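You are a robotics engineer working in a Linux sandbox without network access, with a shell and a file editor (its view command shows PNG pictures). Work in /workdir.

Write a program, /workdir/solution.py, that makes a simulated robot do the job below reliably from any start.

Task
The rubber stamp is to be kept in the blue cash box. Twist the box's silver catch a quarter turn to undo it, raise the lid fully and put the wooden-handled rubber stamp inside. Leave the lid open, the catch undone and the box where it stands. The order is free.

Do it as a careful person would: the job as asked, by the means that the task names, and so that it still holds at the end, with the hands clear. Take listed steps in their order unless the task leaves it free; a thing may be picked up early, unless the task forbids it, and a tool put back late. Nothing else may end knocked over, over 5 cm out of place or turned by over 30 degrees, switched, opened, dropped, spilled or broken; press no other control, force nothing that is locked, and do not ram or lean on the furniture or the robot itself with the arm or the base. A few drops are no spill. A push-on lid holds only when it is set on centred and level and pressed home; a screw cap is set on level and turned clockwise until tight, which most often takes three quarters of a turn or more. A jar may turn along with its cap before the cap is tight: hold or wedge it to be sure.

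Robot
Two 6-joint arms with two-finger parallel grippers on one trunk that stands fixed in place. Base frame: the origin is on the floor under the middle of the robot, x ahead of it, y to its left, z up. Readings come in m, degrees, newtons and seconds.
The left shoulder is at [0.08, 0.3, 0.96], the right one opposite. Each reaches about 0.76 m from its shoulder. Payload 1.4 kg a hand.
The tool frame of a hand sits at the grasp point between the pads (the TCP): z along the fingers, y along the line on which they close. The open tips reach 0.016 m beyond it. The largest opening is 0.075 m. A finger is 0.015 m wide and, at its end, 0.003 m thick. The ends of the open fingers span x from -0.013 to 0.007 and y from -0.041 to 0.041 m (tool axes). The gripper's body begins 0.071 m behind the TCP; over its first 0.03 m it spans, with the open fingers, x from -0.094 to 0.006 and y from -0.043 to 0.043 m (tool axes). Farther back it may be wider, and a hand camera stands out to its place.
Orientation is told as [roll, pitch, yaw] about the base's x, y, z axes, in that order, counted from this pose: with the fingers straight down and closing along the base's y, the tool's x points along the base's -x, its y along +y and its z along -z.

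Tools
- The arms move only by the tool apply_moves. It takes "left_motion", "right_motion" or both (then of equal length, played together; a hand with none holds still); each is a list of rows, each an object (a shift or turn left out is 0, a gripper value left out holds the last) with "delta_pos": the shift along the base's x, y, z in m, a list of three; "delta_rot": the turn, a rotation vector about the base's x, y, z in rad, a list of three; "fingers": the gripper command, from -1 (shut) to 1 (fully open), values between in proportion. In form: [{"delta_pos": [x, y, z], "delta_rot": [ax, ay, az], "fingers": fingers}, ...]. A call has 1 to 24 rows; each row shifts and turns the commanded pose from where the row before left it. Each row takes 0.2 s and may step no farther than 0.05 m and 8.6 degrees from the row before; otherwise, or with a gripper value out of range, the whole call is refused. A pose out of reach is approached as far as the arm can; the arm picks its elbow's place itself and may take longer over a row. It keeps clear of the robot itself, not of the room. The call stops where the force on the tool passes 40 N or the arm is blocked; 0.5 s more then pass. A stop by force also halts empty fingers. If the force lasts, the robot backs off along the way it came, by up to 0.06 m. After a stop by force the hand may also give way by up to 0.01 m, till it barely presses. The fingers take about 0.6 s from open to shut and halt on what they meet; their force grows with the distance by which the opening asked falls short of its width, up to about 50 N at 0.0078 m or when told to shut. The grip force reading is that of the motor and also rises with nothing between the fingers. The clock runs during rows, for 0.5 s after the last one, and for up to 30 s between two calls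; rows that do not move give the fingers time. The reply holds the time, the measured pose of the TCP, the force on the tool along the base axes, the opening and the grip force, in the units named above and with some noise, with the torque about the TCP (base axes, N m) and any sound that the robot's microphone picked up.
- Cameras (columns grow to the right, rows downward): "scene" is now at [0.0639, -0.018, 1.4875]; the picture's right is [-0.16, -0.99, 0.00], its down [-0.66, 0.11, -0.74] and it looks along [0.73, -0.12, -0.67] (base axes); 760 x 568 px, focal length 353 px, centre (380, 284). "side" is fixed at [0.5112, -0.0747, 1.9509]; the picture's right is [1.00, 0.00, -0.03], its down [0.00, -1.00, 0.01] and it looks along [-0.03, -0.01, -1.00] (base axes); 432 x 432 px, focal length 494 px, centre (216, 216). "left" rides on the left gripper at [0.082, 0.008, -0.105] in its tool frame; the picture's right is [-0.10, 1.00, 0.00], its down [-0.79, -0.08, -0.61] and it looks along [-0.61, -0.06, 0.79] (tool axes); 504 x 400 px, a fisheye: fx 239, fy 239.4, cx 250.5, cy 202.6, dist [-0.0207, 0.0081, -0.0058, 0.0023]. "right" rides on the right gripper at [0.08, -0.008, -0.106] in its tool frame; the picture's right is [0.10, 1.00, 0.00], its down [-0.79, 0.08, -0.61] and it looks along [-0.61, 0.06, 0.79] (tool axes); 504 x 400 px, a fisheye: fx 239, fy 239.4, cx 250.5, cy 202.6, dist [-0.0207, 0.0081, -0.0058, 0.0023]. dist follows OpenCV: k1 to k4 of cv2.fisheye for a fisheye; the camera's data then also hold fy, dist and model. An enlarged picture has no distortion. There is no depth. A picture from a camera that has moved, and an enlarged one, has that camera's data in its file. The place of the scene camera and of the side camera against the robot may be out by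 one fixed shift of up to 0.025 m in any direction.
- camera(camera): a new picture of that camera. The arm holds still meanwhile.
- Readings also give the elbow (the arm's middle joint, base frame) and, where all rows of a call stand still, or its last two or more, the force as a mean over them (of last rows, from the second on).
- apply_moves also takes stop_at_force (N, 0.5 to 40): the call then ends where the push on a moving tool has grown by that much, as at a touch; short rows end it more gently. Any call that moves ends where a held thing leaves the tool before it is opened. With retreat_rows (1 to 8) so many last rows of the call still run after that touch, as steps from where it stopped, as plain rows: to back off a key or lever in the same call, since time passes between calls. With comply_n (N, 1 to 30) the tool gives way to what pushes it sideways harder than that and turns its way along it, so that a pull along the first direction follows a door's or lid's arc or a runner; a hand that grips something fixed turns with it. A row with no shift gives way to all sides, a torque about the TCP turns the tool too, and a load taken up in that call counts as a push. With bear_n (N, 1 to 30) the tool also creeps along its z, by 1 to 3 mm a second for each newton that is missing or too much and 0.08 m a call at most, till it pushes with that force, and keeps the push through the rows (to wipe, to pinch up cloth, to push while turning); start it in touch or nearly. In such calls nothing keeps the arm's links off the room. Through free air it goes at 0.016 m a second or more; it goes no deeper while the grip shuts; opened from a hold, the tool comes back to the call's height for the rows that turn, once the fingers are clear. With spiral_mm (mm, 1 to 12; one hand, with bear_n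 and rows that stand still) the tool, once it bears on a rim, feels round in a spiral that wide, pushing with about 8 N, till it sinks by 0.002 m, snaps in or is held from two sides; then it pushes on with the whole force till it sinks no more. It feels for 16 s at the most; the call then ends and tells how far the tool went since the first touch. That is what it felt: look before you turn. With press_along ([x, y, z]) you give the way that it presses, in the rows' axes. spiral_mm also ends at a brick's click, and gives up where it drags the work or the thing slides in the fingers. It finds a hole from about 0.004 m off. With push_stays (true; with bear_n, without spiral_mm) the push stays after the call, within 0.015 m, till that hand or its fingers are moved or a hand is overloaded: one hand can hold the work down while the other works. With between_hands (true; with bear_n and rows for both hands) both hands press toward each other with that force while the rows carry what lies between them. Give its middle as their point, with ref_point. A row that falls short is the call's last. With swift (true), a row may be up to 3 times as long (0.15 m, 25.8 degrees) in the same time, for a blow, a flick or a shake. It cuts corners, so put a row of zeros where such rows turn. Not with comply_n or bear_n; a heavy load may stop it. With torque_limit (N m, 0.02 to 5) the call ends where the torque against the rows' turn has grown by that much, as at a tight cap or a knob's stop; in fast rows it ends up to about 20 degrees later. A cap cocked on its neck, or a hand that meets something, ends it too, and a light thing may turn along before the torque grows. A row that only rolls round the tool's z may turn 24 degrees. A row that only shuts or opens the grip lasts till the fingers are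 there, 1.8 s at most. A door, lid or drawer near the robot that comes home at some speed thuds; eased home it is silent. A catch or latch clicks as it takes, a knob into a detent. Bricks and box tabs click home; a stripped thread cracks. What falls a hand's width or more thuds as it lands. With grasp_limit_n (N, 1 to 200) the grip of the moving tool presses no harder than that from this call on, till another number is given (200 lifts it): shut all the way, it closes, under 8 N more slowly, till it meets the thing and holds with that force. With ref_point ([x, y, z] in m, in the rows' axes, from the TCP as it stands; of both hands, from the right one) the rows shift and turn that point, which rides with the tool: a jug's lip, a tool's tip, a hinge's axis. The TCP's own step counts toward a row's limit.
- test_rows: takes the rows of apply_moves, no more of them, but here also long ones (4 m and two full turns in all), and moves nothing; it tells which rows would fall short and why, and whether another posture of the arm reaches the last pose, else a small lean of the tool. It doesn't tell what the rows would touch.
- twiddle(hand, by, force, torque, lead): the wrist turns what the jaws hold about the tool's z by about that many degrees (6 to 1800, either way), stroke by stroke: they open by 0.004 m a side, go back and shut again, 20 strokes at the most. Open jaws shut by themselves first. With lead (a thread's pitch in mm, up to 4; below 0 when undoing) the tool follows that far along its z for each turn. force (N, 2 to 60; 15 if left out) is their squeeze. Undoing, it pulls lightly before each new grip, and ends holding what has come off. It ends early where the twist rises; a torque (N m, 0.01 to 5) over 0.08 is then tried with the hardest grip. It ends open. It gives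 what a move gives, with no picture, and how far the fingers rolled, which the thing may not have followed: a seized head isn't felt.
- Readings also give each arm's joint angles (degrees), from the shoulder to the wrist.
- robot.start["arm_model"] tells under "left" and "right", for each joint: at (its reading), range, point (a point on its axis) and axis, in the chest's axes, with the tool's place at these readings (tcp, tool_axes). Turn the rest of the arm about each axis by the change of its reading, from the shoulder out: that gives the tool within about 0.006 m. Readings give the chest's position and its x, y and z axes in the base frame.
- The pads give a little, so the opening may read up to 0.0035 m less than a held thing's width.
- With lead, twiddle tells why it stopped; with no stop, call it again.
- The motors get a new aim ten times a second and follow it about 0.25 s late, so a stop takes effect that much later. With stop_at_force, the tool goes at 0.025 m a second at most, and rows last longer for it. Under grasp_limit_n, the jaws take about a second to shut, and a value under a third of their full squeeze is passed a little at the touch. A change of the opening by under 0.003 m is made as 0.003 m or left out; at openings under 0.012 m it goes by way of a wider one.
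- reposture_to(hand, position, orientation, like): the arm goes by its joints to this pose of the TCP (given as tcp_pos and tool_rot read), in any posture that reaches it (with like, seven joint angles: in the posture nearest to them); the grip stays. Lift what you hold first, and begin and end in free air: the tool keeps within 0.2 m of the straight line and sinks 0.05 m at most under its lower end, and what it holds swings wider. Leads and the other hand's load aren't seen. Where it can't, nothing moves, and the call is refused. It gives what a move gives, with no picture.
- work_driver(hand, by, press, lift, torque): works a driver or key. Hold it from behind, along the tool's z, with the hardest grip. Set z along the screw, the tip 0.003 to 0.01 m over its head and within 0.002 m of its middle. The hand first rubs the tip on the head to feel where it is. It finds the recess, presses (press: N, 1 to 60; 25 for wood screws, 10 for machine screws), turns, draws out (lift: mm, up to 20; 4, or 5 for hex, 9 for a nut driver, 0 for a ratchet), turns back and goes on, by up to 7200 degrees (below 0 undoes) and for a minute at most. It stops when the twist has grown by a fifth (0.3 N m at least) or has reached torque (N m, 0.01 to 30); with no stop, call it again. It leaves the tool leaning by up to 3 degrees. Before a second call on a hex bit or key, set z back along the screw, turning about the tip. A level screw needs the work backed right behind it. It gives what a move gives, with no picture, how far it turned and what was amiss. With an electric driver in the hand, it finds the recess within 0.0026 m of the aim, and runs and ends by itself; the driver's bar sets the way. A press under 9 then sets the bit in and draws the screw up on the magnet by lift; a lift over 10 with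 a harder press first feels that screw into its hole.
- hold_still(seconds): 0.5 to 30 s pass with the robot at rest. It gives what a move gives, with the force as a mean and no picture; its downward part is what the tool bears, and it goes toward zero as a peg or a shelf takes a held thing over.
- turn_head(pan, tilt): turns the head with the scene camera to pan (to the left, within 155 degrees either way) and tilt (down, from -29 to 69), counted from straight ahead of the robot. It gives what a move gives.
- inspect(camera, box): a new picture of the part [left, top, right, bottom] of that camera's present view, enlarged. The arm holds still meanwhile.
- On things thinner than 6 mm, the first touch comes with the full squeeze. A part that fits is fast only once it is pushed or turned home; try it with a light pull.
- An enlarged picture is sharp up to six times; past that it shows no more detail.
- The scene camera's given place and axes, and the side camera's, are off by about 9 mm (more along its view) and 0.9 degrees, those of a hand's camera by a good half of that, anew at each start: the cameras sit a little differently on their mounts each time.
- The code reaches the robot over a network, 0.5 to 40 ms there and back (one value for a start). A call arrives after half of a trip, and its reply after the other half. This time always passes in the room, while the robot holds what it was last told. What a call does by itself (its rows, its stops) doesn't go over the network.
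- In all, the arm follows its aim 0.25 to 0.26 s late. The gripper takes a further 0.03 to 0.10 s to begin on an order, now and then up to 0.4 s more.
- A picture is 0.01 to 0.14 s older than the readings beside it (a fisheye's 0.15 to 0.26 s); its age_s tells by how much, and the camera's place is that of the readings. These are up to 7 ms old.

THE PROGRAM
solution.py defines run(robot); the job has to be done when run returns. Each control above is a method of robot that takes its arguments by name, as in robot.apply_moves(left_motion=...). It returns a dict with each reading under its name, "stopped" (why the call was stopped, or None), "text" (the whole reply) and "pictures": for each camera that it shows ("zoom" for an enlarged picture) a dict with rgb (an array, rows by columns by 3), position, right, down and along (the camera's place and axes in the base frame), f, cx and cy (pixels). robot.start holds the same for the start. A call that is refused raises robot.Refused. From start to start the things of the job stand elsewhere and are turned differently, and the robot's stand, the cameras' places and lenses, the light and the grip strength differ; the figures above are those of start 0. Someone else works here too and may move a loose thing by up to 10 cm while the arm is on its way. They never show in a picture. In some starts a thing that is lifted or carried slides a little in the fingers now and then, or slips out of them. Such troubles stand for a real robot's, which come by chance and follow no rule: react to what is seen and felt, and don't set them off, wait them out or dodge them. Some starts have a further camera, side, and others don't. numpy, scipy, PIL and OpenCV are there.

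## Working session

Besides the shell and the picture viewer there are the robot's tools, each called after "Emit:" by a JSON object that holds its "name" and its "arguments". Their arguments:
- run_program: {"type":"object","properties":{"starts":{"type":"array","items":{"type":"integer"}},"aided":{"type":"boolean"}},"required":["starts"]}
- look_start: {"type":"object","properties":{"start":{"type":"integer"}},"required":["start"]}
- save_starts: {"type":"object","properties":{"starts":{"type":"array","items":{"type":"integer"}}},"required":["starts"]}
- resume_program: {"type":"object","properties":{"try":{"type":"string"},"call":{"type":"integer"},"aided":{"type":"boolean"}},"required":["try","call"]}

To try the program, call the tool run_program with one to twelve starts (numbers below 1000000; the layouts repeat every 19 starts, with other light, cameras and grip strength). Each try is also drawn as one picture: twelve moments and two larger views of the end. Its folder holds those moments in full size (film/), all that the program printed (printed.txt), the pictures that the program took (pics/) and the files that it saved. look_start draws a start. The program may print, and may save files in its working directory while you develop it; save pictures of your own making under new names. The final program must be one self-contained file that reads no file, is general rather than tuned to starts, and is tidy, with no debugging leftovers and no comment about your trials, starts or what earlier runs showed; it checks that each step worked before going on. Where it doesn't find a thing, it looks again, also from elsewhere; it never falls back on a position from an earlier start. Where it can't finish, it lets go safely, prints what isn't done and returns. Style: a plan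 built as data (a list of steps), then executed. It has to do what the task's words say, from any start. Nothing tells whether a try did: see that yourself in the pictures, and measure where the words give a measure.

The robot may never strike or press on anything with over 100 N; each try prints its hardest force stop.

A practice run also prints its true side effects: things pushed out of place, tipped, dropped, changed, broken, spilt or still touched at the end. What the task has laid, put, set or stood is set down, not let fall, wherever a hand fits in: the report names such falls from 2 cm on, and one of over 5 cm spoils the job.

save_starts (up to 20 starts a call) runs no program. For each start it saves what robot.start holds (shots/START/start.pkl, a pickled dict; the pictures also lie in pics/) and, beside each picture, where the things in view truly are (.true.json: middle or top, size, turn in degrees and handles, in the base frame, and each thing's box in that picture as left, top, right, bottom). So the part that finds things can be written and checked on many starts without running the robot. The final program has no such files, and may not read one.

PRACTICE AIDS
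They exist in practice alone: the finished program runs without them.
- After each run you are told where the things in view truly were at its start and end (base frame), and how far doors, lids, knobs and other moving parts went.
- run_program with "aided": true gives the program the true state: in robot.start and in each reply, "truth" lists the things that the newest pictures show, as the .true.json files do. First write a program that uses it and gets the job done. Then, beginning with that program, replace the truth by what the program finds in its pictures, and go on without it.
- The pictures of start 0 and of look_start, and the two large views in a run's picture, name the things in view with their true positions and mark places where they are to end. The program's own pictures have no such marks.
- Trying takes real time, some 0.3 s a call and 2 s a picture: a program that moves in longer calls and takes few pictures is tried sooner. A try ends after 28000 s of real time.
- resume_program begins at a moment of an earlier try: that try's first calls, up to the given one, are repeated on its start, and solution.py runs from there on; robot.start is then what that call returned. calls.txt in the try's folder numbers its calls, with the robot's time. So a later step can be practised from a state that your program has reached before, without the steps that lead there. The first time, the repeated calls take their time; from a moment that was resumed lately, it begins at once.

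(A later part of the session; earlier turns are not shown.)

```bash
cd /workdir; cat src/d_arm.py src/e_plan.py
```

```text
# ---------------------------------------------------------------- what is known

# Each joint's reading has a fixed offset, and some play and sag that change as the arm moves (degrees).
# Each camera is off its given place by a shift and a turn (m, rad).
OFFSET, PLAY = np.array([0.6, 0.3, 0.4, 3, 1.8, 1.8]), np.array([0.15, 0.2, 0.3, 0.3, 0.4, 0.3])
MOUNT, HEAD = np.array([0.0035, 0.0035, 0.0065, 0.008, 0.008, 0.008]), np.repeat([0.016, 0.013], 3)
SPREADS = {'left offset': OFFSET, 'left play': PLAY, 'left mount': MOUNT,
           'right offset': OFFSET, 'right play': PLAY, 'right mount': MOUNT, 'head': HEAD, 'box': np.zeros(3)}
SLOTS = {name: np.s_[6 * k:6 * k + 6] for k, name in enumerate(SPREADS)}


class Belief:
    """A Kalman filter over the errors of the joints' readings and the cameras' places, and the box's x, y and yaw."""

    def __init__(self):
        self.cov = np.diag(np.concatenate(list(SPREADS.values())) ** 2)
        self.mean = np.zeros(len(self.cov))

    def part(self, slot, mean=None):
        return (self.mean if mean is None else mean)[SLOTS[slot]]

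    def box(self, mean=None):
        return stand(*self.part('box', mean), TABLE_Z)

    def loosen(self, slot, spread):
        self.cov[SLOTS[slot], SLOTS[slot]] += np.diag(np.square(spread))

    def fade(self, slot, keep):
        """Keeps only a share of what has been learnt of one kind of error."""
        for values in (self.mean, self.cov, self.cov.T):
            values[SLOTS[slot]] *= keep
        self.loosen(slot, SPREADS[slot] * np.sqrt(1 - keep ** 2))

    def move_box(self, box, spread):
        self.mean[SLOTS['box']] = box[0, 3], box[1, 3], yaw_of(box)
        self.loosen('box', spread)

    def slopes(self, predict):
        now = predict(self.mean)
        return np.stack([(predict(self.mean + 1e-5 * e) - now) / 1e-5 for e in np.eye(len(self.mean))], 1)

    def take_in(self, predict, seen, noise):
        """Takes in a measurement that predict gives for a state of the filter. False if it is too unlikely."""
        H, surprise = self.slopes(predict), seen - predict(self.mean)
        weights = inv(H @ self.cov @ H.T + noise ** 2 * np.eye(len(H)))
        if surprise @ weights @ surprise > 40:
            return False
        gain = self.cov @ H.T @ weights
        self.mean += gain @ surprise
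        self.cov -= gain @ H @ self.cov
        return True

    def see_box(self, view, camera, lid):
        """Fits the box's edges in a picture; camera gives its pose for a state of the filter. False if they are not there."""
        M = inv(camera(self.mean)) @ self.box()
        H = self.slopes(lambda mean: difference(inv(camera(mean)) @ self.box(mean), M))
        root = np.linalg.cholesky(H @ self.cov @ H.T + np.diag(np.repeat([0.5 * MM, 0.003], 3) ** 2))
        u, cov, share = fit_edges(view, lambda u: twist(root @ u, M[:3, 3]) @ M, np.ones(6), box_edges(M, lid))
        if share < 0.7:
            return False
        gain = self.cov @ H.T @ inv(root).T
        self.mean += gain @ u
        self.cov -= gain @ (np.eye(6) - cov) @ gain.T
        return True


# ---------------------------------------------------------------- moving the arms

FRICTION_LAG = np.array([0.17, 0.55, 0.4, 0.25, 0.3, 0.22])
STIFFNESS = np.array([90, 90, 90, 20, 20, 15.])
MOST_LEAD = 0.058
TIP_ZOOM = [160, 130, 350, 280]


def rows_needed(arm, path, pace):
    """How many rows of apply_moves each small step of a path of joint angles takes, at pace degrees a row."""
    tools = fk(arm, path)
    shift = np.linalg.norm(np.diff(tools[:, :3, 3], axis=0), axis=1)
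    turn = np.linalg.norm(np.diff(tools[:, :3, :3], axis=0), axis=(1, 2)) / np.sqrt(2)
    return np.max([np.abs(np.diff(path, axis=0)).max(1) / pace, shift / 0.046, np.degrees(turn) / 8], 0)


def drive(paths, pace=6.5):
    """Leads one arm or both through rows of joint angles, by at most pace degrees a row."""
    arms = list(paths)
    qs = [np.array([nearest_angles(arm.nominal, arm.aim) for arm in arms])]
    for goals in zip(*paths.values()):
        goals = np.array([arm.command(q) for arm, q in zip(arms, goals)])
        rows = max(8 * rows_needed(arm.nominal, np.linspace(qs[-1][k], goals[k], 9), pace).max() for k, arm in enumerate(arms))
        qs += list(np.linspace(qs[-1], goals, 2 + int(rows))[1:])
    for first in range(1, len(qs), 24):
        motions = {}
        for k, arm in enumerate(arms):
            aims = [arm.aim] + [fk(arm.nominal, q[k]) for q in qs[first:first + 24]]
            steps = [difference(after, before).tolist() for before, after in zip(aims, aims[1:])]
            motions[arm.hand + '_motion'] = [{'delta_pos': step[:3], 'delta_rot': step[3:]} for step in steps]
            arm.aim = aims[-1]
        reply = arms[0].robot.apply_moves(**motions)
        cut_short = reply['stopped'] or ('a pose was out of reach' if 'out of reach' in reply['text'] else None)
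        for arm in arms:
            arm.take(reply)
            arm.settled = False
            if cut_short:
                arm.aim, arm.aim_known = arm.read_pose, False
        if cut_short:
            raise Trouble(cut_short)


class Arm:
    """One arm, as far as its camera has shown how it truly is."""

    def __init__(self, robot, hand, belief):
        self.robot, self.hand, self.belief, self.nominal = robot, hand, belief, Build(SHOULDER[hand], np.zeros(6))
        self.take(robot.start)
        self.first_q, self.aim, self.aim_known, self.calibrated, self.settled = self.q, self.read_pose, False, False, True
        self.lag = np.array([-FRICTION_LAG, FRICTION_LAG])
        self.lens = View(robot.start['pictures'][hand])
        self.given_eye = inv(self.lens.pose) @ self.read_pose

    def take(self, reply):
        R = Rotation.from_euler('xyz', reply[self.hand + '_tool_rot'], degrees=True).as_matrix() @ rot(Y, 180)
        self.read_pose = pose(R, reply[self.hand + '_tcp_pos'])
        self.q = ik(self.nominal, self.read_pose)
        self.q[2] = max(self.q[2], Q_LOW[2])
        self.opening = reply[self.hand + '_opening']

    def build(self, mean=None):
        """The arm in a state of the filter. In its first posture the offsets leave the fingertips where they are read."""
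        offset, play = (self.belief.part(self.hand + kind, mean) for kind in (' offset', ' play'))
        read, true = fk(self.nominal, np.array([self.first_q, self.first_q + offset]))[:, :3, 3]
        return Build(self.nominal.shoulder + read - true, offset + play)

    def mounted_eye(self, mean=None):
        """The tool's pose in the frame of the hand's camera."""
        return twist(self.belief.part(self.hand + ' mount', mean), np.zeros(3)) @ self.given_eye

    def camera(self, mean=None):
        return fk(self.build(mean), self.q) @ inv(self.mounted_eye(mean))

    shoulder = property(lambda self: self.build().shoulder)
    error = property(lambda self: self.build().error)
    tool = property(lambda self: fk(self, self.q))
    eye = property(mounted_eye)

    def command(self, q):
        """The nearest joint angles that can be asked for. An elbow that is too straight is bent with the tool kept in line."""
        return nearest_angles(self.nominal, fk(self.nominal, q)) if q[2] < STEADY_ELBOW else np.clip(q, Q_LOW, Q_HIGH)

    def anchor(self):
        """In free air, sets the commanded pose outright if it is not known."""
        if not self.aim_known:
            angles = Rotation.from_matrix(self.aim[:3, :3] @ rot(Y, 180)).as_euler('xyz', degrees=True)
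            self.take(self.robot.reposture_to(hand=self.hand, position=self.aim[:3, 3].tolist(), orientation=angles.tolist()))
            self.aim_known = True

    def travel(self, path):
        """A move through free air, after which the joints' lag and play are no longer as well known."""
        self.belief.fade(self.hand + ' play', np.exp(-np.abs(path[-1] - self.q).max() / 80))
        self.lag = np.array([-FRICTION_LAG, FRICTION_LAG]) + self.lag.mean(0) / 2
        drive({self: path})

    def leads(self, tools, forces=None, pad=TIP_Z * Z):
        """Commands for tool poses: ahead of each joint by its lag, and by its give under a force at a point of the tool."""
        path, last = [], self.q
        for k, tool in enumerate(tools):
            q = nearest_angles(self, tool)
            up = ramp(q - last, -0.12, 0.12)
            path.append(q + (1 - up) * self.lag[0] + up * self.lag[1])
            if forces is not None:
                J = jacobian(self, q)
                give = np.degrees(np.degrees(np.r_[forces[k], np.cross(tool[:3, :3] @ pad, forces[k])] @ J) / STIFFNESS)
                lead = path[-1] - q + give
                path[-1] = q + lead / max(np.linalg.norm(J[:3] @ lead) / MOST_LEAD, 1)
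            last = q
        return path

    def slide(self, tools, forces=None, pad=TIP_Z * Z, pace=1.5):
        drive({self: self.leads(tools, forces, pad)}, pace)

    def creep(self, tool, tries=2, within=MM):
        """A short, exact move in free air. It learns how far each joint trails its command, going down and going up."""
        goal, weights = nearest_angles(self, tool), np.repeat([1, 0.15], 3)
        tool, J = fk(self, goal), weights[:, None] * jacobian(self, goal)
        for _ in range(tries):
            up = ramp(goal - self.q, -0.12, 0.12)
            self.slide([tool])
            short = np.linalg.solve(J.T @ J + (0.5 * MM) ** 2 * np.eye(6), J.T @ (weights * difference(tool, self.tool)))
            lag = np.clip(self.lag + 0.7 * np.array([1 - up, up]) * short, -2, 2)
            self.lag = np.array([np.minimum(lag[0], lag.mean(0)), np.maximum(lag[1], lag.mean(0))])
            if np.linalg.norm(self.tool[:3, 3] - tool[:3, 3]) < within:
                break

    def grip(self, opening, newtons=200):
        rows = [{'fingers': 2 * min(opening / FULL_OPENING, 1) - 1}]
        self.take(self.robot.apply_moves(**{self.hand + '_motion': rows}, grasp_limit_n=newtons))

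    def hide_hand(self, view):
        view.hidden[:] = 0
        for part in np.split(finger_points(self.opening), 2) + [surface(block(-100, 8, -60, 60, -90, -62), 0.02)]:
            view.hide(apply(self.eye, part), 5)
        return view

    def view(self, zoom=None):
        """A picture from the hand. It is older than the readings, so the arm first has to come to rest."""
        if not self.settled:
            self.take(self.robot.hold_still(seconds=0.5))
            self.settled = True
        return self.hide_hand(take_picture(self.robot, self.hand, zoom))

    def calibrate(self):
        """Finds from the open fingertips how the camera sits on the hand."""
        view = self.view(TIP_ZOOM)
        seen = find_fingertips(view)
        if seen is None:
            return
        tips = np.array([[5 * MM, side * (self.opening / 2 + 2.3 * MM), TIP_Z] for side in (-1, 1)])
        self.calibrated = self.belief.take_in(lambda mean: view.project(apply(self.mounted_eye(mean), tips)).ravel(), seen.ravel(), 0.7)


# ---------------------------------------------------------------- planning
#
# A score is the least margin that a plan leaves, in mm to the nearest obstacle or degrees to a joint's limit,
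# less a little for awkwardness. path(box) gives a plan's tool poses for wherever the box is then seen to be.

Plan = namedtuple('Plan', 'score arm opening pad path tools')
FEASIBLE, COMFORTABLE = 3.5, 6


def best_of(plans):
    return max(plans, key=lambda plan: plan.score)


def tool_axes(yaw, pitch, roll):
    """With all three zero the fingers point ahead and the camera hangs below them."""
    return rot(Z, yaw) @ rot(Y, 90 + pitch) @ rot(Z, roll)


def tool_at(R, pad, point):
    """The tool pose with axes R that brings its point pad to a point."""
    return pose(R, point - (R @ pad[..., None])[..., 0])


def bearing(arm, point):
    offset = point - arm.shoulder
    return np.degrees(np.arctan2(offset[..., 1], offset[..., 0]))


def margins(arm, tools, opening, *groups, most=200, bulk=0):
    """For rows of tool poses: the joint room, and the clearance from each group of obstacles if worth working out.

    Against the last group, all but the fingers count as thicker by bulk.
    """
    q = ik(arm, tools)
    room = joint_room(q)
    least = room.min(1)
    some = np.argsort(-np.minimum(least, 15), kind='stable')[:min(most, np.sum(least > -25))]
    gaps = np.full((len(groups),) + room.shape, -99.)
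    if len(some):
        stride = 1 if len(some) < 100 else 3
        centres, radii = arm_balls(arm, q[some], opening, stride)
        thicker = radii + bulk * (np.arange(len(radii)) >= 2 * len(FINGER) / stride)
        gaps[:, some] = [nearest(centres, obstacles, thicker if obstacles is groups[-1] else radii) for obstacles in groups]
    return (room, *(np.where(gaps == -99, np.minimum(room, 0) - 99, gaps)))


def wing_top(angle):
    """Where a finger lies on the catch's wing as it rolls the wing over."""
    a = np.radians(angle)
    return np.stack([0 * a - 110, 12.5 * np.sin(a), 29 + 13 * np.cos(a) + 2.5 * np.sin(a)], -1) * MM


OVER_THE_WING = np.array([-15, 0, 22]) * MM


def plan_catch(arms, box, around):
    """How to lay the flat of a finger on the wing. The plan's path takes points in the box's frame."""
    near = around + [(box, part) for part in (SHUT_BOX, TAB, PIN, HOOK_SWEEP)]
    points = np.vstack([wing_top(0) + OVER_THE_WING, wing_top(np.array([0, 45, 90]))])

    def plan(arm, side, opening):
        pad = np.array([-0.003, side * (opening / 2 + 0.004), 0.009])

        def score(P):
            R = tool_axes(*P.T)
            room, gap = (m.min(1) for m in margins(arm, tool_at(R[:, None], pad, apply(box, points)), opening, near))
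            flat = R @ unit(np.array([0, side, 0.13])) @ box[:3, :3]
            tilt, across = np.degrees(np.arccos(-flat[:, 2])), np.degrees(np.arcsin(flat[:, 1]))
            awkward = 1.5 * ramp(tilt, 20, 40) + np.maximum(tilt - 35, 0) + 4 * ramp(np.abs(across - 17), 2, 35) + (opening > 0)
            return np.minimum(np.minimum(room / 2, gap), 8) + np.minimum(room, 30) / 30 + np.minimum(gap, 15) / 20 - awkward + 3

        P, best = search(score, [bearing(arm, box[:3, 3]), 20, -90 * side], [85, 22, 27], 800)
        R = tool_axes(*P)
        return Plan(best, arm, opening, pad, lambda box, point: tool_at(R, pad, apply(box, point)), tool_at(R, pad, apply(box, points)))

    return best_of(plan(*way) for way in itertools.product(arms, (-1, 1), (0, FULL_OPENING)))


def last_touch(plan, box):
    """Where the pad has to be for the finger's lowest edge to bear on the far end of the level wing."""
    level = wing_top(CATCH_UNDONE) + 3 * MM * X
    x, y, z = apply(inv(box) @ plan.path(box, level), finger_points(plan.opening)).T
    for shift in np.arange(9) * MM:
        over = (x > WING[0, 0]) & (x < WING[1, 0]) & (np.abs(y + shift) < 0.013)
        if y[np.argmin(np.where(over, z, np.inf))] + shift > 0.008:
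            return level + shift * Y
    return level


TAB_GRIP, OFF_THE_TAB = np.array([-93.5, -68, 62]) * MM, -0.025 * X


def plan_lid(arms, box, around):
    """How to pinch the lid's tab, by its faces or by its ends, and go round with it.

    The plan's path takes the lid's angle and an offset in the lid's frame. The tab may turn between the pads.
    """
    angles, pad = np.array([0, 0, 25, 50, 72, 90, 102.]), np.array([-0.001, 0, 0.011])
    offsets = np.vstack([OFF_THE_TAB, np.zeros((len(angles) - 1, 3))])

    def plan(arm, roll):
        by_ends = roll % 180 == 0
        width = np.ptp(TAB, axis=0)[1 if by_ends else 2]

        def path(P, box, angle, offset=0):
            share = np.asarray(angle) / 100
            spin, lean, skew = (P[..., k] * (1 - share) + P[..., k + 1] * share for k in (0, 2, 4))
            R = rot(X, roll + lean) @ rot(Y, 90) @ rot(Z, skew) @ rot(Y, spin)
            return box @ lid_pose(angle) @ tool_at(R, pad, TAB_GRIP + offset + P[..., 6:] * Y)

        def score(P):
            room, gap, face = margins(arm, path(P[:, None], box, angles, offsets), width, around + [(box, WING_SWEEP)],
                                      [(box, TRAY), (box @ lid_pose(angles), LID)], bulk=0.018)
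            reach = np.minimum(room[:, :-1].min(1), room[:, -1] + 20)
            awkward = np.abs(P[:, 2:6]).mean(1) / 20 + (1 if by_ends else np.abs(P[:, 0] - P[:, 1]) / 100)
            margin = np.minimum(np.minimum(reach / 2, gap.min(1) + 2), np.minimum(2 * face.min(1) + 6, 8))
            return margin + np.minimum(room.min(1), 30) / 20 - awkward

        P, best = search(score, np.zeros(7), [105, 105, 10, 10, 10, 10, 0 if by_ends else 0.015], 1000, rounds=8)
        return Plan(best, arm, width + 0.021, pad, lambda *where: path(P, *where), path(P, box, angles, offsets))

    return best_of(plan(*way) for way in itertools.product(arms, (-90, 0, 90, 180)))


def between(first, last, share):
    """Places of the box on the way from one to another."""
    x, y = (first[k, 3] * (1 - share) + last[k, 3] * share for k in (0, 1))
    return stand(x, y, yaw_of(first) + share * yaw_of(inv(first) @ last), TABLE_Z)


SQUEEZE, BOX_DRAG, DRAG_RADIUS = 9.5, 7, 0.115


def drag_on(box, goal):
    """The force and the torque that it takes to slide the box towards a goal."""
    shift, turn = (goal - box)[:3, 3], np.radians(yaw_of(inv(box) @ goal)) * DRAG_RADIUS
    size = np.sqrt(shift @ shift + turn ** 2 + 1e-12)
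    return BOX_DRAG * shift / size, BOX_DRAG * DRAG_RADIUS * turn / size


def lag_behind(pair, box, goal):
    """The angle (rad) by which the box trails a pair of hands: their tips slip along it till the squeeze can turn it."""
    points, normals = np.swapaxes([plan.pad for plan in pair], 0, 1)
    force, torque = drag_on(box, goal)
    couple = np.cross(points, force @ box[:3, :3] / 2 - SQUEEZE * normals)[:, 2].sum()
    return (torque - couple) / (SQUEEZE * dot(points, normals).sum())


def plan_swivel(arms, box, goal, lid, around):
    """How two shut hands hold the tray between their tips to slide it to a goal.

    Gives two plans, whose path takes the box's first and last place, the share of the way and a distance off the face.
    Their pad field holds the point that is touched and the outward normal there.
    """
    shares, offs = np.array([0, 0, 0.5, 1, 1]), np.array([30, 10, 10, 10, 30]) * MM
    tips, pad = finger_points(0), 0.014 * Z
    tips = tips[tips[:, 2] > 0.011] - pad

    def plan(arm, point, outward):
        def path(P, box, goal, share, off=0):
            place = between(box, goal, share)
            R = tool_axes(P[..., 0] + P[..., 1] * share, P[..., 2], P[..., 3])
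            normal = place[..., :3, :3] @ outward
            depth = np.max(-(normal[..., None, :] @ R)[..., 0, :] @ tips.T, -1) + off
            return tool_at(R, pad, apply(place, point) + depth[..., None] * normal)

        def score(P):
            tools = path(P[:, None], box, goal, shares, offs)
            room, gap, face = margins(arm, tools, 0, around, box_parts(between(box, goal, shares), lid), most=90)
            glancing = dot(tools[..., :3, 2], between(box, goal, shares)[:, :3, :3] @ outward).max(1)
            margin = np.minimum(np.minimum(room / 2, gap - 3), 3 * face - 20).min(1)
            return np.minimum(margin, 9) - 6 * ramp(glancing, -0.6, 0) - np.abs(P[:, 3]) / 200

        turn = yaw_of(inv(box) @ goal)
        P, best = search(score, [bearing(arm, apply(box, point)), turn / 2, 35, 0], [80, abs(turn) / 2, 30, 105], 600, 40, 5)
        return Plan(best, arm, 0, np.array([point, outward]), lambda *where: path(P, *where), path(P, box, goal, shares, offs))

    def flaw(pair):
        """How much the tips will slip, and how close to a corner."""
        points, normals = np.swapaxes([plan.pad for plan in pair], 0, 1)
        lag, along = lag_behind(pair, box, goal), np.cross(Z, normals)
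        to_corner = np.abs(along) @ TRAY[1] - np.abs(dot(points, along) + lag * dot(points, normals))
        return 14 * abs(lag) + max(17 - to_corner.min() / MM, 0) / 4

    def merit(pair):
        sideways = np.cross((goal - box)[:3, 3], box[:3, :3] @ pair[0].pad[1])[2]
        return min(plan.score for plan in pair) + sum(plan.score for plan in pair) / 10 - flaw(pair) - 100 * abs(sideways)

    pairs = []
    for axis in (1, 0):
        outward, along = np.eye(3)[axis] * np.sign(box[1, axis] + goal[1, axis]), np.eye(3)[1 - axis]
        sides = [[plan(arm, (sign * outward + offset * along) * TRAY[1] + 0.035 * Z, sign * outward)
                  for offset in np.linspace(-0.78, 0.78, 7)] for arm, sign in zip(arms, (1, -1))]
        pairs += itertools.product(*sides)
        pair = max(pairs, key=merit)
        if merit(pair) > COMFORTABLE - 1:
            break
    return [plan._replace(score=min(plan.score, max(8 - 1.6 * flaw(pair), 0))) for plan in pair]


def slides_both_ways(arms, first, last, around):
    return all(plan.score > 2 for slide in ((first, last), (last, first)) for plan in plan_swivel(arms, *slide, 0, around))


STAMP_OPENING, KNOB_PAD = 0.06, np.array([-0.002, 0, 0.005])
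OVER_THE_RIM, FLAT_LEANS = 0.068, ((27, 0), (18, 40), (18, -40))


def backed_off(tool):
    return pose(p=0.018 * Z - 0.04 * tool[..., :3, 2]) @ tool


def knob_margin(arm, R, knob, around, extra=()):
    """The margin with the pads at the knob, backed off from there and in any extra poses that follow from the first."""
    tool = tool_at(R, KNOB_PAD, knob)
    tools = np.stack([tool, backed_off(tool)] + [shift @ tool for shift in extra], 1)
    return np.minimum(*margins(arm, tools, STAMP_OPENING, around, most=400)).min(1)


def plan_pick(arm, stamp, around, lean=None):
    """How to take the stamp by its knob. The plan's pad field holds the tool's pitch and roll, which lean can fix."""
    knob = apply(stamp, KNOB)

    def score(P):
        R = tool_axes(*P.T)
        tool = tool_at(R, KNOB_PAD, knob)
        own = np.minimum(*(nearest(apply(tool, finger_points(opening)), [(stamp, STAMP_BLOCK), (stamp, STAMP_NECK)])
                           for opening in (2 * KNOB_RADIUS, STAMP_OPENING)))
        margin = np.minimum(knob_margin(arm, R, knob, around), 2 * own + 10)
        askew = np.degrees(np.arcsin(np.abs(R[:, :, 1] @ stamp[:3, 2])))
        return np.minimum(margin, 14) - askew / 20 - np.abs(P[:, 0] - bearing(arm, knob)) / 50 - np.abs(P[:, 1] - 40) / 50

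    middle, span = ((40, 0), (42, 64)) if lean is None else (lean, (0, 0))
    P, best = search(score, np.r_[bearing(arm, knob), middle], np.r_[85, span], 600 if lean is None else 60, rounds=6)
    return Plan(best, arm, STAMP_OPENING, P[1:], lambda knob: tool_at(tool_axes(*P), KNOB_PAD, knob), None)


def plan_drop(arm, box, height, around, lean=None):
    """How to set the stamp down in the open box with its knob at a height. The pad field is as for plan_pick."""
    reach = 0.041 if height > 2 * KNOB_RADIUS else 0.075

    def knob(P, box):
        return apply(box, P[..., 3:] @ np.eye(2, 3) + (FLOOR_OF_TRAY + height) * Z)

    def score(P):
        margin = knob_margin(arm, tool_axes(*P[:, :3].T), knob(P, box), around + hollow_box(box), [pose(p=OVER_THE_RIM * Z)])
        return np.minimum(margin, 14) - np.abs(P[:, 2]) / 10 - P[:, 1] / 30 - 10 * np.linalg.norm(P[:, 3:], axis=1) + 2

    middle, span = ((55, 0), (20, 25)) if lean is None else (lean, (0, 0))
    P, best = search(score, np.r_[bearing(arm, box[:3, 3]), middle, 0, 0], np.r_[80, span, 0.081 - reach, 0.121 - reach], 1500)
    return Plan(best, arm, STAMP_OPENING, P[1:3], lambda box: tool_at(tool_axes(*P[:3]), KNOB_PAD, knob(P, box)), None)


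def reach_knobs(arm, knobs, lean, around):
    """For each place of the knob, the best margin with the tool at this pitch and roll, and the yaw that gives it."""
    yaws = bearing(arm, knobs) + np.array([0, -20, 20, -40, 40, -60, 60])[:, None]
    scores = np.array([knob_margin(arm, tool_axes(yaw, *lean), knobs, around) for yaw in yaws])
    return scores.max(0), np.take_along_axis(yaws, np.argmax(np.minimum(scores, 16), 0)[None], 0)[0]


def route(arm, start, goal, opening, obstacles, load=None):
    """Joint angles that lead from start to goal clear of the obstacles; a load (points in the tool's frame) stays low."""
    def gaps(q, stride=1):
        gap = clearance(arm, q, opening, obstacles, stride)
        return gap if load is None else np.minimum(gap, nearest(apply(fk(arm, q), load), obstacles) + 12)

    def way_out(q):
        """Short straight steps of the tool into freer air."""
        steps, directions = [q], unit(surface(block(-1, 1, -1, 1, -1, 1), MM))
        for _ in range(3):
            now = gaps(steps[-1])
            if now > 22:
                break
            tries = ik(arm, pose(p=directions[:, None] * [[0.005], [0.01]]) @ fk(arm, steps[-1]))
            gain = np.where(joint_room(tries).min(1) > 0, gaps(tries).sum(1) - 2 * now, 0)
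            if gain.max() < 3:
                break
            steps.append(tries[np.argmax(gain), 1])
        return steps

    goal = np.clip(goal, Q_LOW, Q_HIGH)
    head, tail = (way_out(start), way_out(goal)[::-1]) if np.abs(goal - start).max() > 12 else ([start], [goal])
    first, last = head[-1], tail[0]
    shares = np.linspace(0, 1, int(np.clip(np.abs(last - first).max() / 2.5, 12, 40)))
    bulges = np.stack([np.sin(np.pi * shares) ** 0.8, np.sin(2 * np.pi * shares)], 1)

    def paths(P):
        return np.clip(first + shares[:, None] * (last - first) + bulges @ P.reshape(-1, 2, 6), Q_LOW, Q_HIGH)

    def score(P):
        q = paths(P)
        cost = np.mean((np.maximum(40 - gaps(q, 7), 0) / 10) ** 3, 1) + np.linalg.norm(np.diff(q, axis=1), axis=2).sum(1) / 50
        if load is not None:
            carried = apply(fk(arm, q), load)
            height, ahead = carried[..., 2].min(2) - TABLE_Z, carried[..., 0].mean(2)
            cost += np.mean(np.maximum(height - 0.02, 0) / 0.03 + 6 * ramp(-ahead, -0.56, -0.46), 1)
        return -cost

    path = paths(np.zeros(12))[0]
    straight = gaps(path)
    if load is not None or np.any(straight < np.minimum(np.interp(shares, [0, 0.3, 0.7, 1], [straight[0] - 2, 35, 35, straight[-1] - 2]), 35)):
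        for width in (15, 35, 60):
            path = paths(search(score, np.zeros(12), np.repeat([width, width / 2], 6), 60, 32, 6)[0])[0]
            if gaps(path).min() > min(12, straight[0] - 3, straight[-1] - 3):
                break
        else:
            raise Trouble('there is no free way for the %s arm' % arm.hand)
    path = np.vstack([head, path[1:-1], tail])
    pace = np.clip(gaps(path, 3)[1:] / 8, 2, 6 if load is None else 3)
    pace[-2:] = np.minimum(pace[-2:], (4, 2))
    clock = np.r_[0, np.cumsum(1.15 * rows_needed(arm, path, pace) + 1e-6)]
    return np.stack([np.interp(np.linspace(0, clock[-1], 2 + int(clock[-1]))[1:], clock, angles) for angles in path.T], 1)


def viewpoint(arm, near, points, obstacles, merit=lambda eyes: 0):
    """Joint angles close to near at which the hand's camera has the points in its picture; merit rates its place."""
    leeway, near = arm.hide_hand(arm.lens).leeway(), np.clip(near, Q_LOW, Q_HIGH)

    def score(P):
        to_camera = arm.eye @ inv(fk(arm, near + P))
        pixels = np.minimum(leeway(apply(to_camera, points)), 30)
        shown = np.mean(ramp(pixels, -5, 20) + pixels / 100, 1)
        safe = np.minimum(clearance(arm, near + P, arm.opening, obstacles, 5) - 40, 2 * joint_room(near + P) - 10)
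        return 2 * shown + merit(inv(to_camera)[:, :3, 3]) + np.minimum(safe, 0) / 20 - np.linalg.norm(P, axis=1) / 200

    return near + search(score, np.zeros(6), [45, 50, 60, 50, 60, 70], 1200, 100, 9)[0]
```

```bash
cd /workdir; sed -n 1,360p src/f_job.py
```

```text
# ---------------------------------------------------------------- the job

READY = np.array([0, 0, 85, 35, 0, 0.])
PARKED = {'left': np.array([12, -22, 102, 45, 0, 0.]), 'right': np.array([-12, -22, 102, 45, 0, 0.])}
WORKTOP, AROUND_BOX = corners(block(420, 900, -480, 400, 900, 960)), corners(block(-125, 125, -135, 135, 0, 80))
AROUND_STAMP, AROUND_KNOB = corners(block(-60, 60, -60, 60, -30, 50)), block(-22, 22, -22, 22, -63, 15)
STAMP_MATCH = 0.48
SWIVELS = (0, 15, -15, 20, -20, 25, -25, 30, -30, 40, -40, 50, -50, 60, -60)


class Job:
    """The robot and what it knows of the box and the stamp."""

    def __init__(self, robot):
        self.robot, self.belief = robot, Belief()
        self.arms = self.left, self.right = [Arm(robot, hand, self.belief) for hand in SHOULDER]
        self.head = View(robot.start['pictures']['scene'])
        self.hands_up = self.box_found = self.box_measured = self.box_touched = False
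        self.catch, self.lid, self.front_votes = None, 0, 0
        self.first_place = self.catch_turn = self.stamp = self.holder = self.held = self.taken_at = None
        self.way_is_clear = self.misled = False
        self.furniture, self.poor_eyes = furniture(0.44), []

    @property
    def box(self):
        return self.belief.box()

    @property
    def home(self):
        """Where the box is to stay."""
        return self.box if self.first_place is None else self.first_place

    # ------------------------------------------------------------ getting about

    def around(self, stamp=True, clutter=True):
        return self.furniture + clutter * CLUTTER + (stamp and self.stamp is not None) * stamp_parts(self.stamp)

    def obstacles(self, arm, clutter=True):
        other = [part for other in self.arms if other is not arm for part in arm_bounds(other, other.q)]
        return self.around(clutter=clutter) + other + (hollow_box(self.box, self.lid) if self.box_found else [])

    def go(self, arm, goal, clutter=True):
        arm.travel(route(arm, arm.q, goal, arm.opening, self.obstacles(arm, clutter)))

    def park(self, but=None):
        for arm in self.arms:
            if arm is not but:
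                if np.abs(arm.q - PARKED[arm.hand]).max() > 8:
                    self.go(arm, PARKED[arm.hand])
                arm.anchor()

    def take_arm(self, arm, opening):
        self.park(but=arm)
        arm.grip(opening)
        return arm

    def raise_hands(self):
        if not self.hands_up:
            drive({arm: [ik(arm, pose(p=0.11 * Z) @ arm.tool)] for arm in self.arms})
            self.hands_up = True
        for change in ([0, 0, 0, 0, 0, 0], [0, -10, 10, -10, 15, 0], [0, -10, 10, 0, -15, 25]):
            for arm in self.arms:
                if not arm.calibrated:
                    arm.grip(FULL_OPENING)
                    drive({arm: [READY + change]})
                    arm.calibrate()
        drive({arm: [PARKED[arm.hand]] for arm in self.arms})
        self.park()
        self.turn_head(-3, 43)

    def hands_ready(self):
        return all(arm.calibrated for arm in self.arms)

    def turn_head(self, pan, tilt):
        self.robot.turn_head(pan=pan, tilt=tilt)
        self.head = take_picture(self.robot, 'scene')
        self.belief.loosen('head', HEAD / 4)

    def head_camera(self, mean=None):
        return twist(self.belief.part('head', mean), self.head.pose[:3, 3]) @ self.head.pose

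    def head_view(self, points):
        """An enlarged picture of the points from the head, with the arms marked as hiding what is behind them."""
        to_camera = inv(self.head_camera())
        view = take_picture(self.robot, 'scene', self.head.frame(apply(to_camera, points)))
        for arm in self.arms:
            centres, radii = arm_balls(arm, arm.q, arm.opening)
            centres = apply(to_camera, centres)
            for pixel, radius in zip(view.project(centres), (radii + 0.015) * view.focal[0] / np.maximum(centres[:, 2], 0.1)):
                cv2.circle(view.hidden, np.clip(pixel, -4000, 4000).astype(int), int(radius), 1, -1)
        return view

    def head_turns(self):
        """Lets the caller look, and look again with the head turned to either side."""
        self.park()
        yield
        for pan, tilt in ((-25, 45), (20, 45), (-3, 43)):
            self.park()
            self.turn_head(pan, tilt)
            yield

    # ------------------------------------------------------------ seeing the box

    def find_box(self):
        for _ in self.head_turns():
            if self.spot_box():
                return
        raise Trouble('the blue cash box is not to be seen')

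    def spot_box(self):
        """Finds the box, its front and the angle of its lid from the head."""
        view, camera = self.head_view(WORKTOP + [0, 0, 0.18 * (self.catch is not None)] * (WORKTOP > 0.95)), self.head_camera()
        cover, before, to_camera = blue_cover(view), self.box, inv(camera)

        def score(P):
            return np.array([cover(to_camera @ stand(x, y, yaw, TABLE_Z), lid) for x, y, yaw, lid in P])

        if self.box_found:
            lids = (0,) if self.catch is None else (0, LID_OPEN)
            fits = [search(score, [*before[:2, 3], yaw_of(before), lid], [0.12, 0.12, 60, 0], 400, 40, 8) for lid in lids]
            P = max(fits, key=lambda fit: fit[1])[0]
        else:
            blue = blur(ramp(view.blue, -0.25, 0.15) * (1 - view.hidden), 0.05 * view.focal[0])
            ray = camera[:3, :3] @ view.rays(np.unravel_index(np.argmax(blue), blue.shape)[::-1])
            middle = camera[:3, 3] + ray * (TABLE_Z + 0.06 - camera[2, 3]) / ray[2]
            P = search(score, [*middle[:2], 0, 0], [0.08, 0.08, 100, 0], 250, 40, 6)[0]
        self.belief.move_box(stand(*P[:3], TABLE_Z), [0.015, 0.015, 3])
        if not all(self.belief.see_box(view, self.head_camera, P[3]) for _ in range(2)):
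            self.belief.move_box(before, np.zeros(3))
            return False
        if not self.box_found:
            view = self.head_view(apply(self.box, AROUND_BOX))
            self.belief.see_box(view, self.head_camera, 0)
            self.tell_front(view, self.head_camera())
        elif self.first_place is not None and not self.box_touched and np.linalg.norm((self.box - before)[:3, 3]) > 0.025:
            self.first_place = self.box @ inv(before) @ self.first_place
        self.box_found, self.box_touched, self.lid = True, False, P[3]
        return True

    def tell_front(self, view, camera):
        """Adds a picture's evidence on which of the long faces has the catch."""
        M = inv(camera) @ self.box
        self.front_votes += silver_votes(view, M) - silver_votes(view, M @ stand(0, 0, 180))
        if self.front_votes < 0:
            self.front_votes *= -1
            self.belief.move_box(self.box @ stand(0, 0, 180), np.zeros(3))

    def see_box(self, arm, view=None):
        self.belief.fade(arm.hand + ' play', 0.92)
        self.belief.loosen('box', [0.5 * MM, 0.5 * MM, 0.1])
        view = view or arm.view()
        return self.belief.see_box(view, arm.camera, self.lid) and self.belief.see_box(view, arm.camera, self.lid)

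    def survey_box(self, arm, near, points=surface(SHUT_BOX, 0.09), merit=lambda eyes: 0):
        """Fixes the hand's place against the box from a viewpoint close to the joint angles near, but not one that has failed."""
        def fresh_merit(eyes):
            return merit(eyes) + sum(ramp(np.linalg.norm(eyes - eye, axis=1), 0.02, 0.09) for eye in self.poor_eyes)

        self.go(arm, viewpoint(arm, near, apply(self.box, points), self.obstacles(arm), fresh_merit))
        view = arm.view()
        if not self.see_box(arm, view):
            self.poor_eyes.append(arm.camera()[:3, 3])
            raise Trouble('the box is not where it was seen')
        return view

    def measure_box(self):
        """Looks at the box with both hands, which also shows how far the head's camera is out."""
        def facing(eyes):
            return ramp(np.abs(unit(apply(inv(self.box), eyes))[:, 0]), 0.3, 0.7) * (self.front_votes < 6)

        for arm in self.arms:
            self.park(but=arm)
            self.tell_front(self.survey_box(arm, PARKED[arm.hand], merit=facing), arm.camera())
        self.park()
        self.furniture, self.box_measured = furniture(front_edge(self.head_view(WORKTOP), self.head_camera())), True

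    def touch_box(self, spread):
        self.first_place, self.box_touched = self.home, True
        self.belief.loosen('box', spread)

    # ------------------------------------------------------------ making room

    def nearest_place(self, *planners, start, stamp=True):
        """The place of the box, turned as little as possible from start, at which all these planners succeed.

        A box that has an end towards the robot may also be turned about a point near one of its ends.
        """
        pivots = (0, 0.07, -0.07) if abs(start[0, 1]) > 0.7 else (0,)
        moves = [(abs(turn) + 200 * abs(pivot), turn, pivot) for turn in SWIVELS for pivot in pivots if turn or not pivot]
        tried = []
        for cost, turn, pivot in sorted(moves, key=lambda move: move[0]):
            place, score = start @ turn_about(pivot * Y, rot(Z, turn)), np.inf
            for planner in planners:
                if score > -5:
                    score = min(score, planner(self.arms, place, self.around(stamp)).score)
            if score > FEASIBLE and turn == 0 or score > COMFORTABLE and slides_both_ways(self.arms, start, place, self.around(stamp)):
                return place
            tried.append((score - cost / 20, place))
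        score, place = max(tried, key=lambda scored: scored[0])
        if score < -2:
            raise Trouble('it is out of reach, however the box is turned')
        return place

    def box_is_at(self, place, within=0.008):
        return np.linalg.norm(apply(self.box, corners(TRAY)) - apply(place, corners(TRAY)), axis=1).max() < within

    def swivel(self, goal):
        """Slides the box to a goal between the tips of both hands."""
        plans = plan_swivel(self.arms, self.box, goal, self.lid, self.around())
        if min(plan.score for plan in plans) < -3:
            raise Trouble('the hands cannot get at both sides of the box')
        before, loaded = self.box, self.stamp_is_inside()
        self.park()
        for plan in plans:
            plan.arm.grip(0)
            self.survey_box(plan.arm, ik(plan.arm, plan.path(self.box, goal, 0, 0.03)))
            self.go(plan.arm, ik(plan.arm, plan.path(self.box, goal, 0, 0.03)))
            self.see_box(plan.arm)
        box = self.box
        if np.linalg.norm((box - before)[:3, 3]) > 0.03:
            raise Trouble('the box is not where it was seen')
        goal = goal if self.first_place is not None else box @ inv(before) @ goal
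        aim = goal @ stand(0, 0, np.clip(np.degrees(lag_behind(plans, box, goal)), -10, 10))

        def squeeze(shares, firm, push=0, off=0):
            normals = [between(box, aim, shares)[:, :3, :3] @ plan.pad[1] for plan in plans]
            drive({plan.arm: plan.arm.leads(plan.path(box, aim, shares, off), push / 2 - firm * SQUEEZE * normal)
                   for plan, normal in zip(plans, normals)}, 1.5)

        for plan in plans:
            plan.arm.creep(plan.path(box, aim, 0, 0.005), 3, 2 * MM)
        self.touch_box([0.005, 0.005, 2])
        shares = np.zeros(1)
        try:
            squeeze(shares, 0.2)
            for share in np.linspace(0, 1, 2 + int(abs(yaw_of(inv(box) @ aim)) / 10))[1:]:
                shares = np.linspace(shares[-1], share, 4)
                self.belief.move_box(between(box, goal, share), np.zeros(3))
                squeeze(shares, 1, drag_on(box, goal)[0])
                if any((plan.arm.tool - plan.path(box, aim, share))[:3, 3] @ self.box[:3, :3] @ plan.pad[1] < -0.02 for plan in plans):
                    raise Trouble('a finger has slipped off the box')
        finally:
            squeeze(shares[-1:], 0)
            squeeze(shares[-1:], 0, off=0.03)
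        self.find_box()
        if loaded:
            self.stamp = self.box @ inv(before) @ self.stamp

    def make_room(self, planner, place, what):
        """A plan for the box as it stands, once it has been slid, if need be, towards the goal that place gives."""
        plan, goal = planner(self.arms, self.box, self.around()), None
        for _ in range(3):
            if plan.score > FEASIBLE:
                break
            goal = place() if goal is None else goal
            if self.box_is_at(goal, 0.012):
                break
            self.swivel(goal)
            plan = planner(self.arms, self.box, self.around())
        if plan.score < 0:
            raise Trouble(what + ' is out of reach')
        return plan

    def put_box_back(self):
        self.swivel(self.home)

    def box_is_back(self):
        return self.box_is_at(self.home, 0.022)

    # ------------------------------------------------------------ the catch

    def catch_place(self, stamp=True):
        """Where the box has to stand for the catch; if it must be turned for the lid too, the one turn serves both."""
        around = self.around(stamp)
        if self.catch_turn is None or plan_catch(self.arms, self.home @ self.catch_turn, around).score < FEASIBLE:
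            planners = [plan_catch] if plan_lid(self.arms, self.home, around).score > FEASIBLE else [plan_lid, plan_catch]
            self.catch_turn = inv(self.home) @ self.nearest_place(*planners, start=self.home, stamp=stamp)
        return self.home @ self.catch_turn

    def see_catch(self, arm, near):
        box = self.box

        def facing(eyes):
            local = apply(inv(box), eyes) - CATCH_PIVOT
            return ramp(-unit(local)[:, 0], 0, 0.45) - 3 * np.abs(np.linalg.norm(local, axis=1) - 0.22)

        points = np.vstack([surface(SHUT_BOX, 0.13), surface(HOOK_SWEEP, 0.03)])
        view = self.survey_box(arm, near, points, facing)
        M = inv(arm.camera()) @ self.box
        close = arm.view(view.frame(apply(M, corners(HOOK_SWEEP)), 0.9))
        angle = catch_angle(close, inv(close.pose) @ view.pose @ M)
        if angle is None:
            self.poor_eyes.append(arm.camera()[:3, 3])
            if self.catch is None:
                self.tell_front(view, arm.camera())
            raise Trouble('the catch is not to be seen')
        self.catch = angle

    def undo_catch(self):
        """Lays a finger on the catch's wing and rolls it over, so that nothing pushes the box sideways."""
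        plan = self.make_room(plan_catch, self.catch_place, 'the catch')
        arm = self.take_arm(plan.arm, plan.opening)
        near = ik(arm, plan.path(self.box, wing_top(0) + OVER_THE_WING))
        self.see_catch(arm, near)
        if self.catch_is_undone():
            return
        top = wing_top(np.clip(self.catch, 0, 60)) - 2 * MM * Y
        self.go(arm, ik(arm, plan.path(self.box, top + 2 * OVER_THE_WING)))
        self.see_box(arm)
        try:
            arm.slide([plan.path(self.box, top + OVER_THE_WING)])
            arm.creep(plan.path(self.box, top + 0.01 * Z), 3)
            self.see_box(arm)
            arm.creep(plan.path(self.box, top + 0.004 * Z), 4)
            self.touch_box([0.002, 0.002, 0.7])
            felt_level = self.roll_wing(arm, plan, top)
        finally:
            self.leave_wing(arm, plan)
        self.see_catch(arm, near)
        if felt_level and self.catch > 65:
            self.catch = CATCH_UNDONE

    def roll_wing(self, arm, plan, top):
        """Presses on the wing and drags it over. True if the finger ends where the level wing would bear it."""
        def press(point, along, down):
            arm.slide([plan.path(self.box, point)], [self.box[:3, :3] @ (along * Y - down * Z)], plan.pad)
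            return apply(inv(self.box) @ arm.tool, plan.pad)

        end = last_touch(plan, self.box)
        press(top, 0, 2)
        press(top, 0, 8)
        for ahead, along in ((3, 2), (7, 3.5), (11, 5), (15, 6)):
            _, y, z = press(top + ahead * MM * Y, along, 8)
            if y > 0.016 or z < CATCH_PIVOT[2] + 0.002:
                break
        return -0.007 < press(end, 1, 8)[2] - end[2] < 0.002

    def leave_wing(self, arm, plan):
        """Lifts the finger off; if it has slipped past the wing, it first goes round the wing's end."""
        here, level = apply(inv(self.box) @ arm.tool, plan.pad), wing_top(CATCH_UNDONE)
        if here[2] < level[2] - 0.008:
            here[0] = min(here[0], -0.127)
        above = np.r_[here[:2], max(here[2], level[2] + 0.014)]
        arm.slide([plan.path(self.box, point) for point in (here, above, level + 2 * OVER_THE_WING)])

    def catch_is_undone(self):
        return self.catch is not None and self.catch > CATCH_UNDONE - 8

    # ------------------------------------------------------------ the lid

    def raise_lid(self):
        """Pinches the tab and leads the lid round to its stop."""
        if not self.box_is_back() and plan_lid(self.arms, self.home, self.around()).score > COMFORTABLE:
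            self.put_box_back()
        plan = self.make_room(plan_lid, lambda: self.nearest_place(plan_lid, start=self.box), 'the lid')
        arm = self.take_arm(plan.arm, plan.opening)
        self.survey_box(arm, ik(arm, plan.path(self.box, 0, OFF_THE_TAB)))
        self.go(arm, ik(arm, plan.path(self.box, 0, 1.4 * OFF_THE_TAB)))
```

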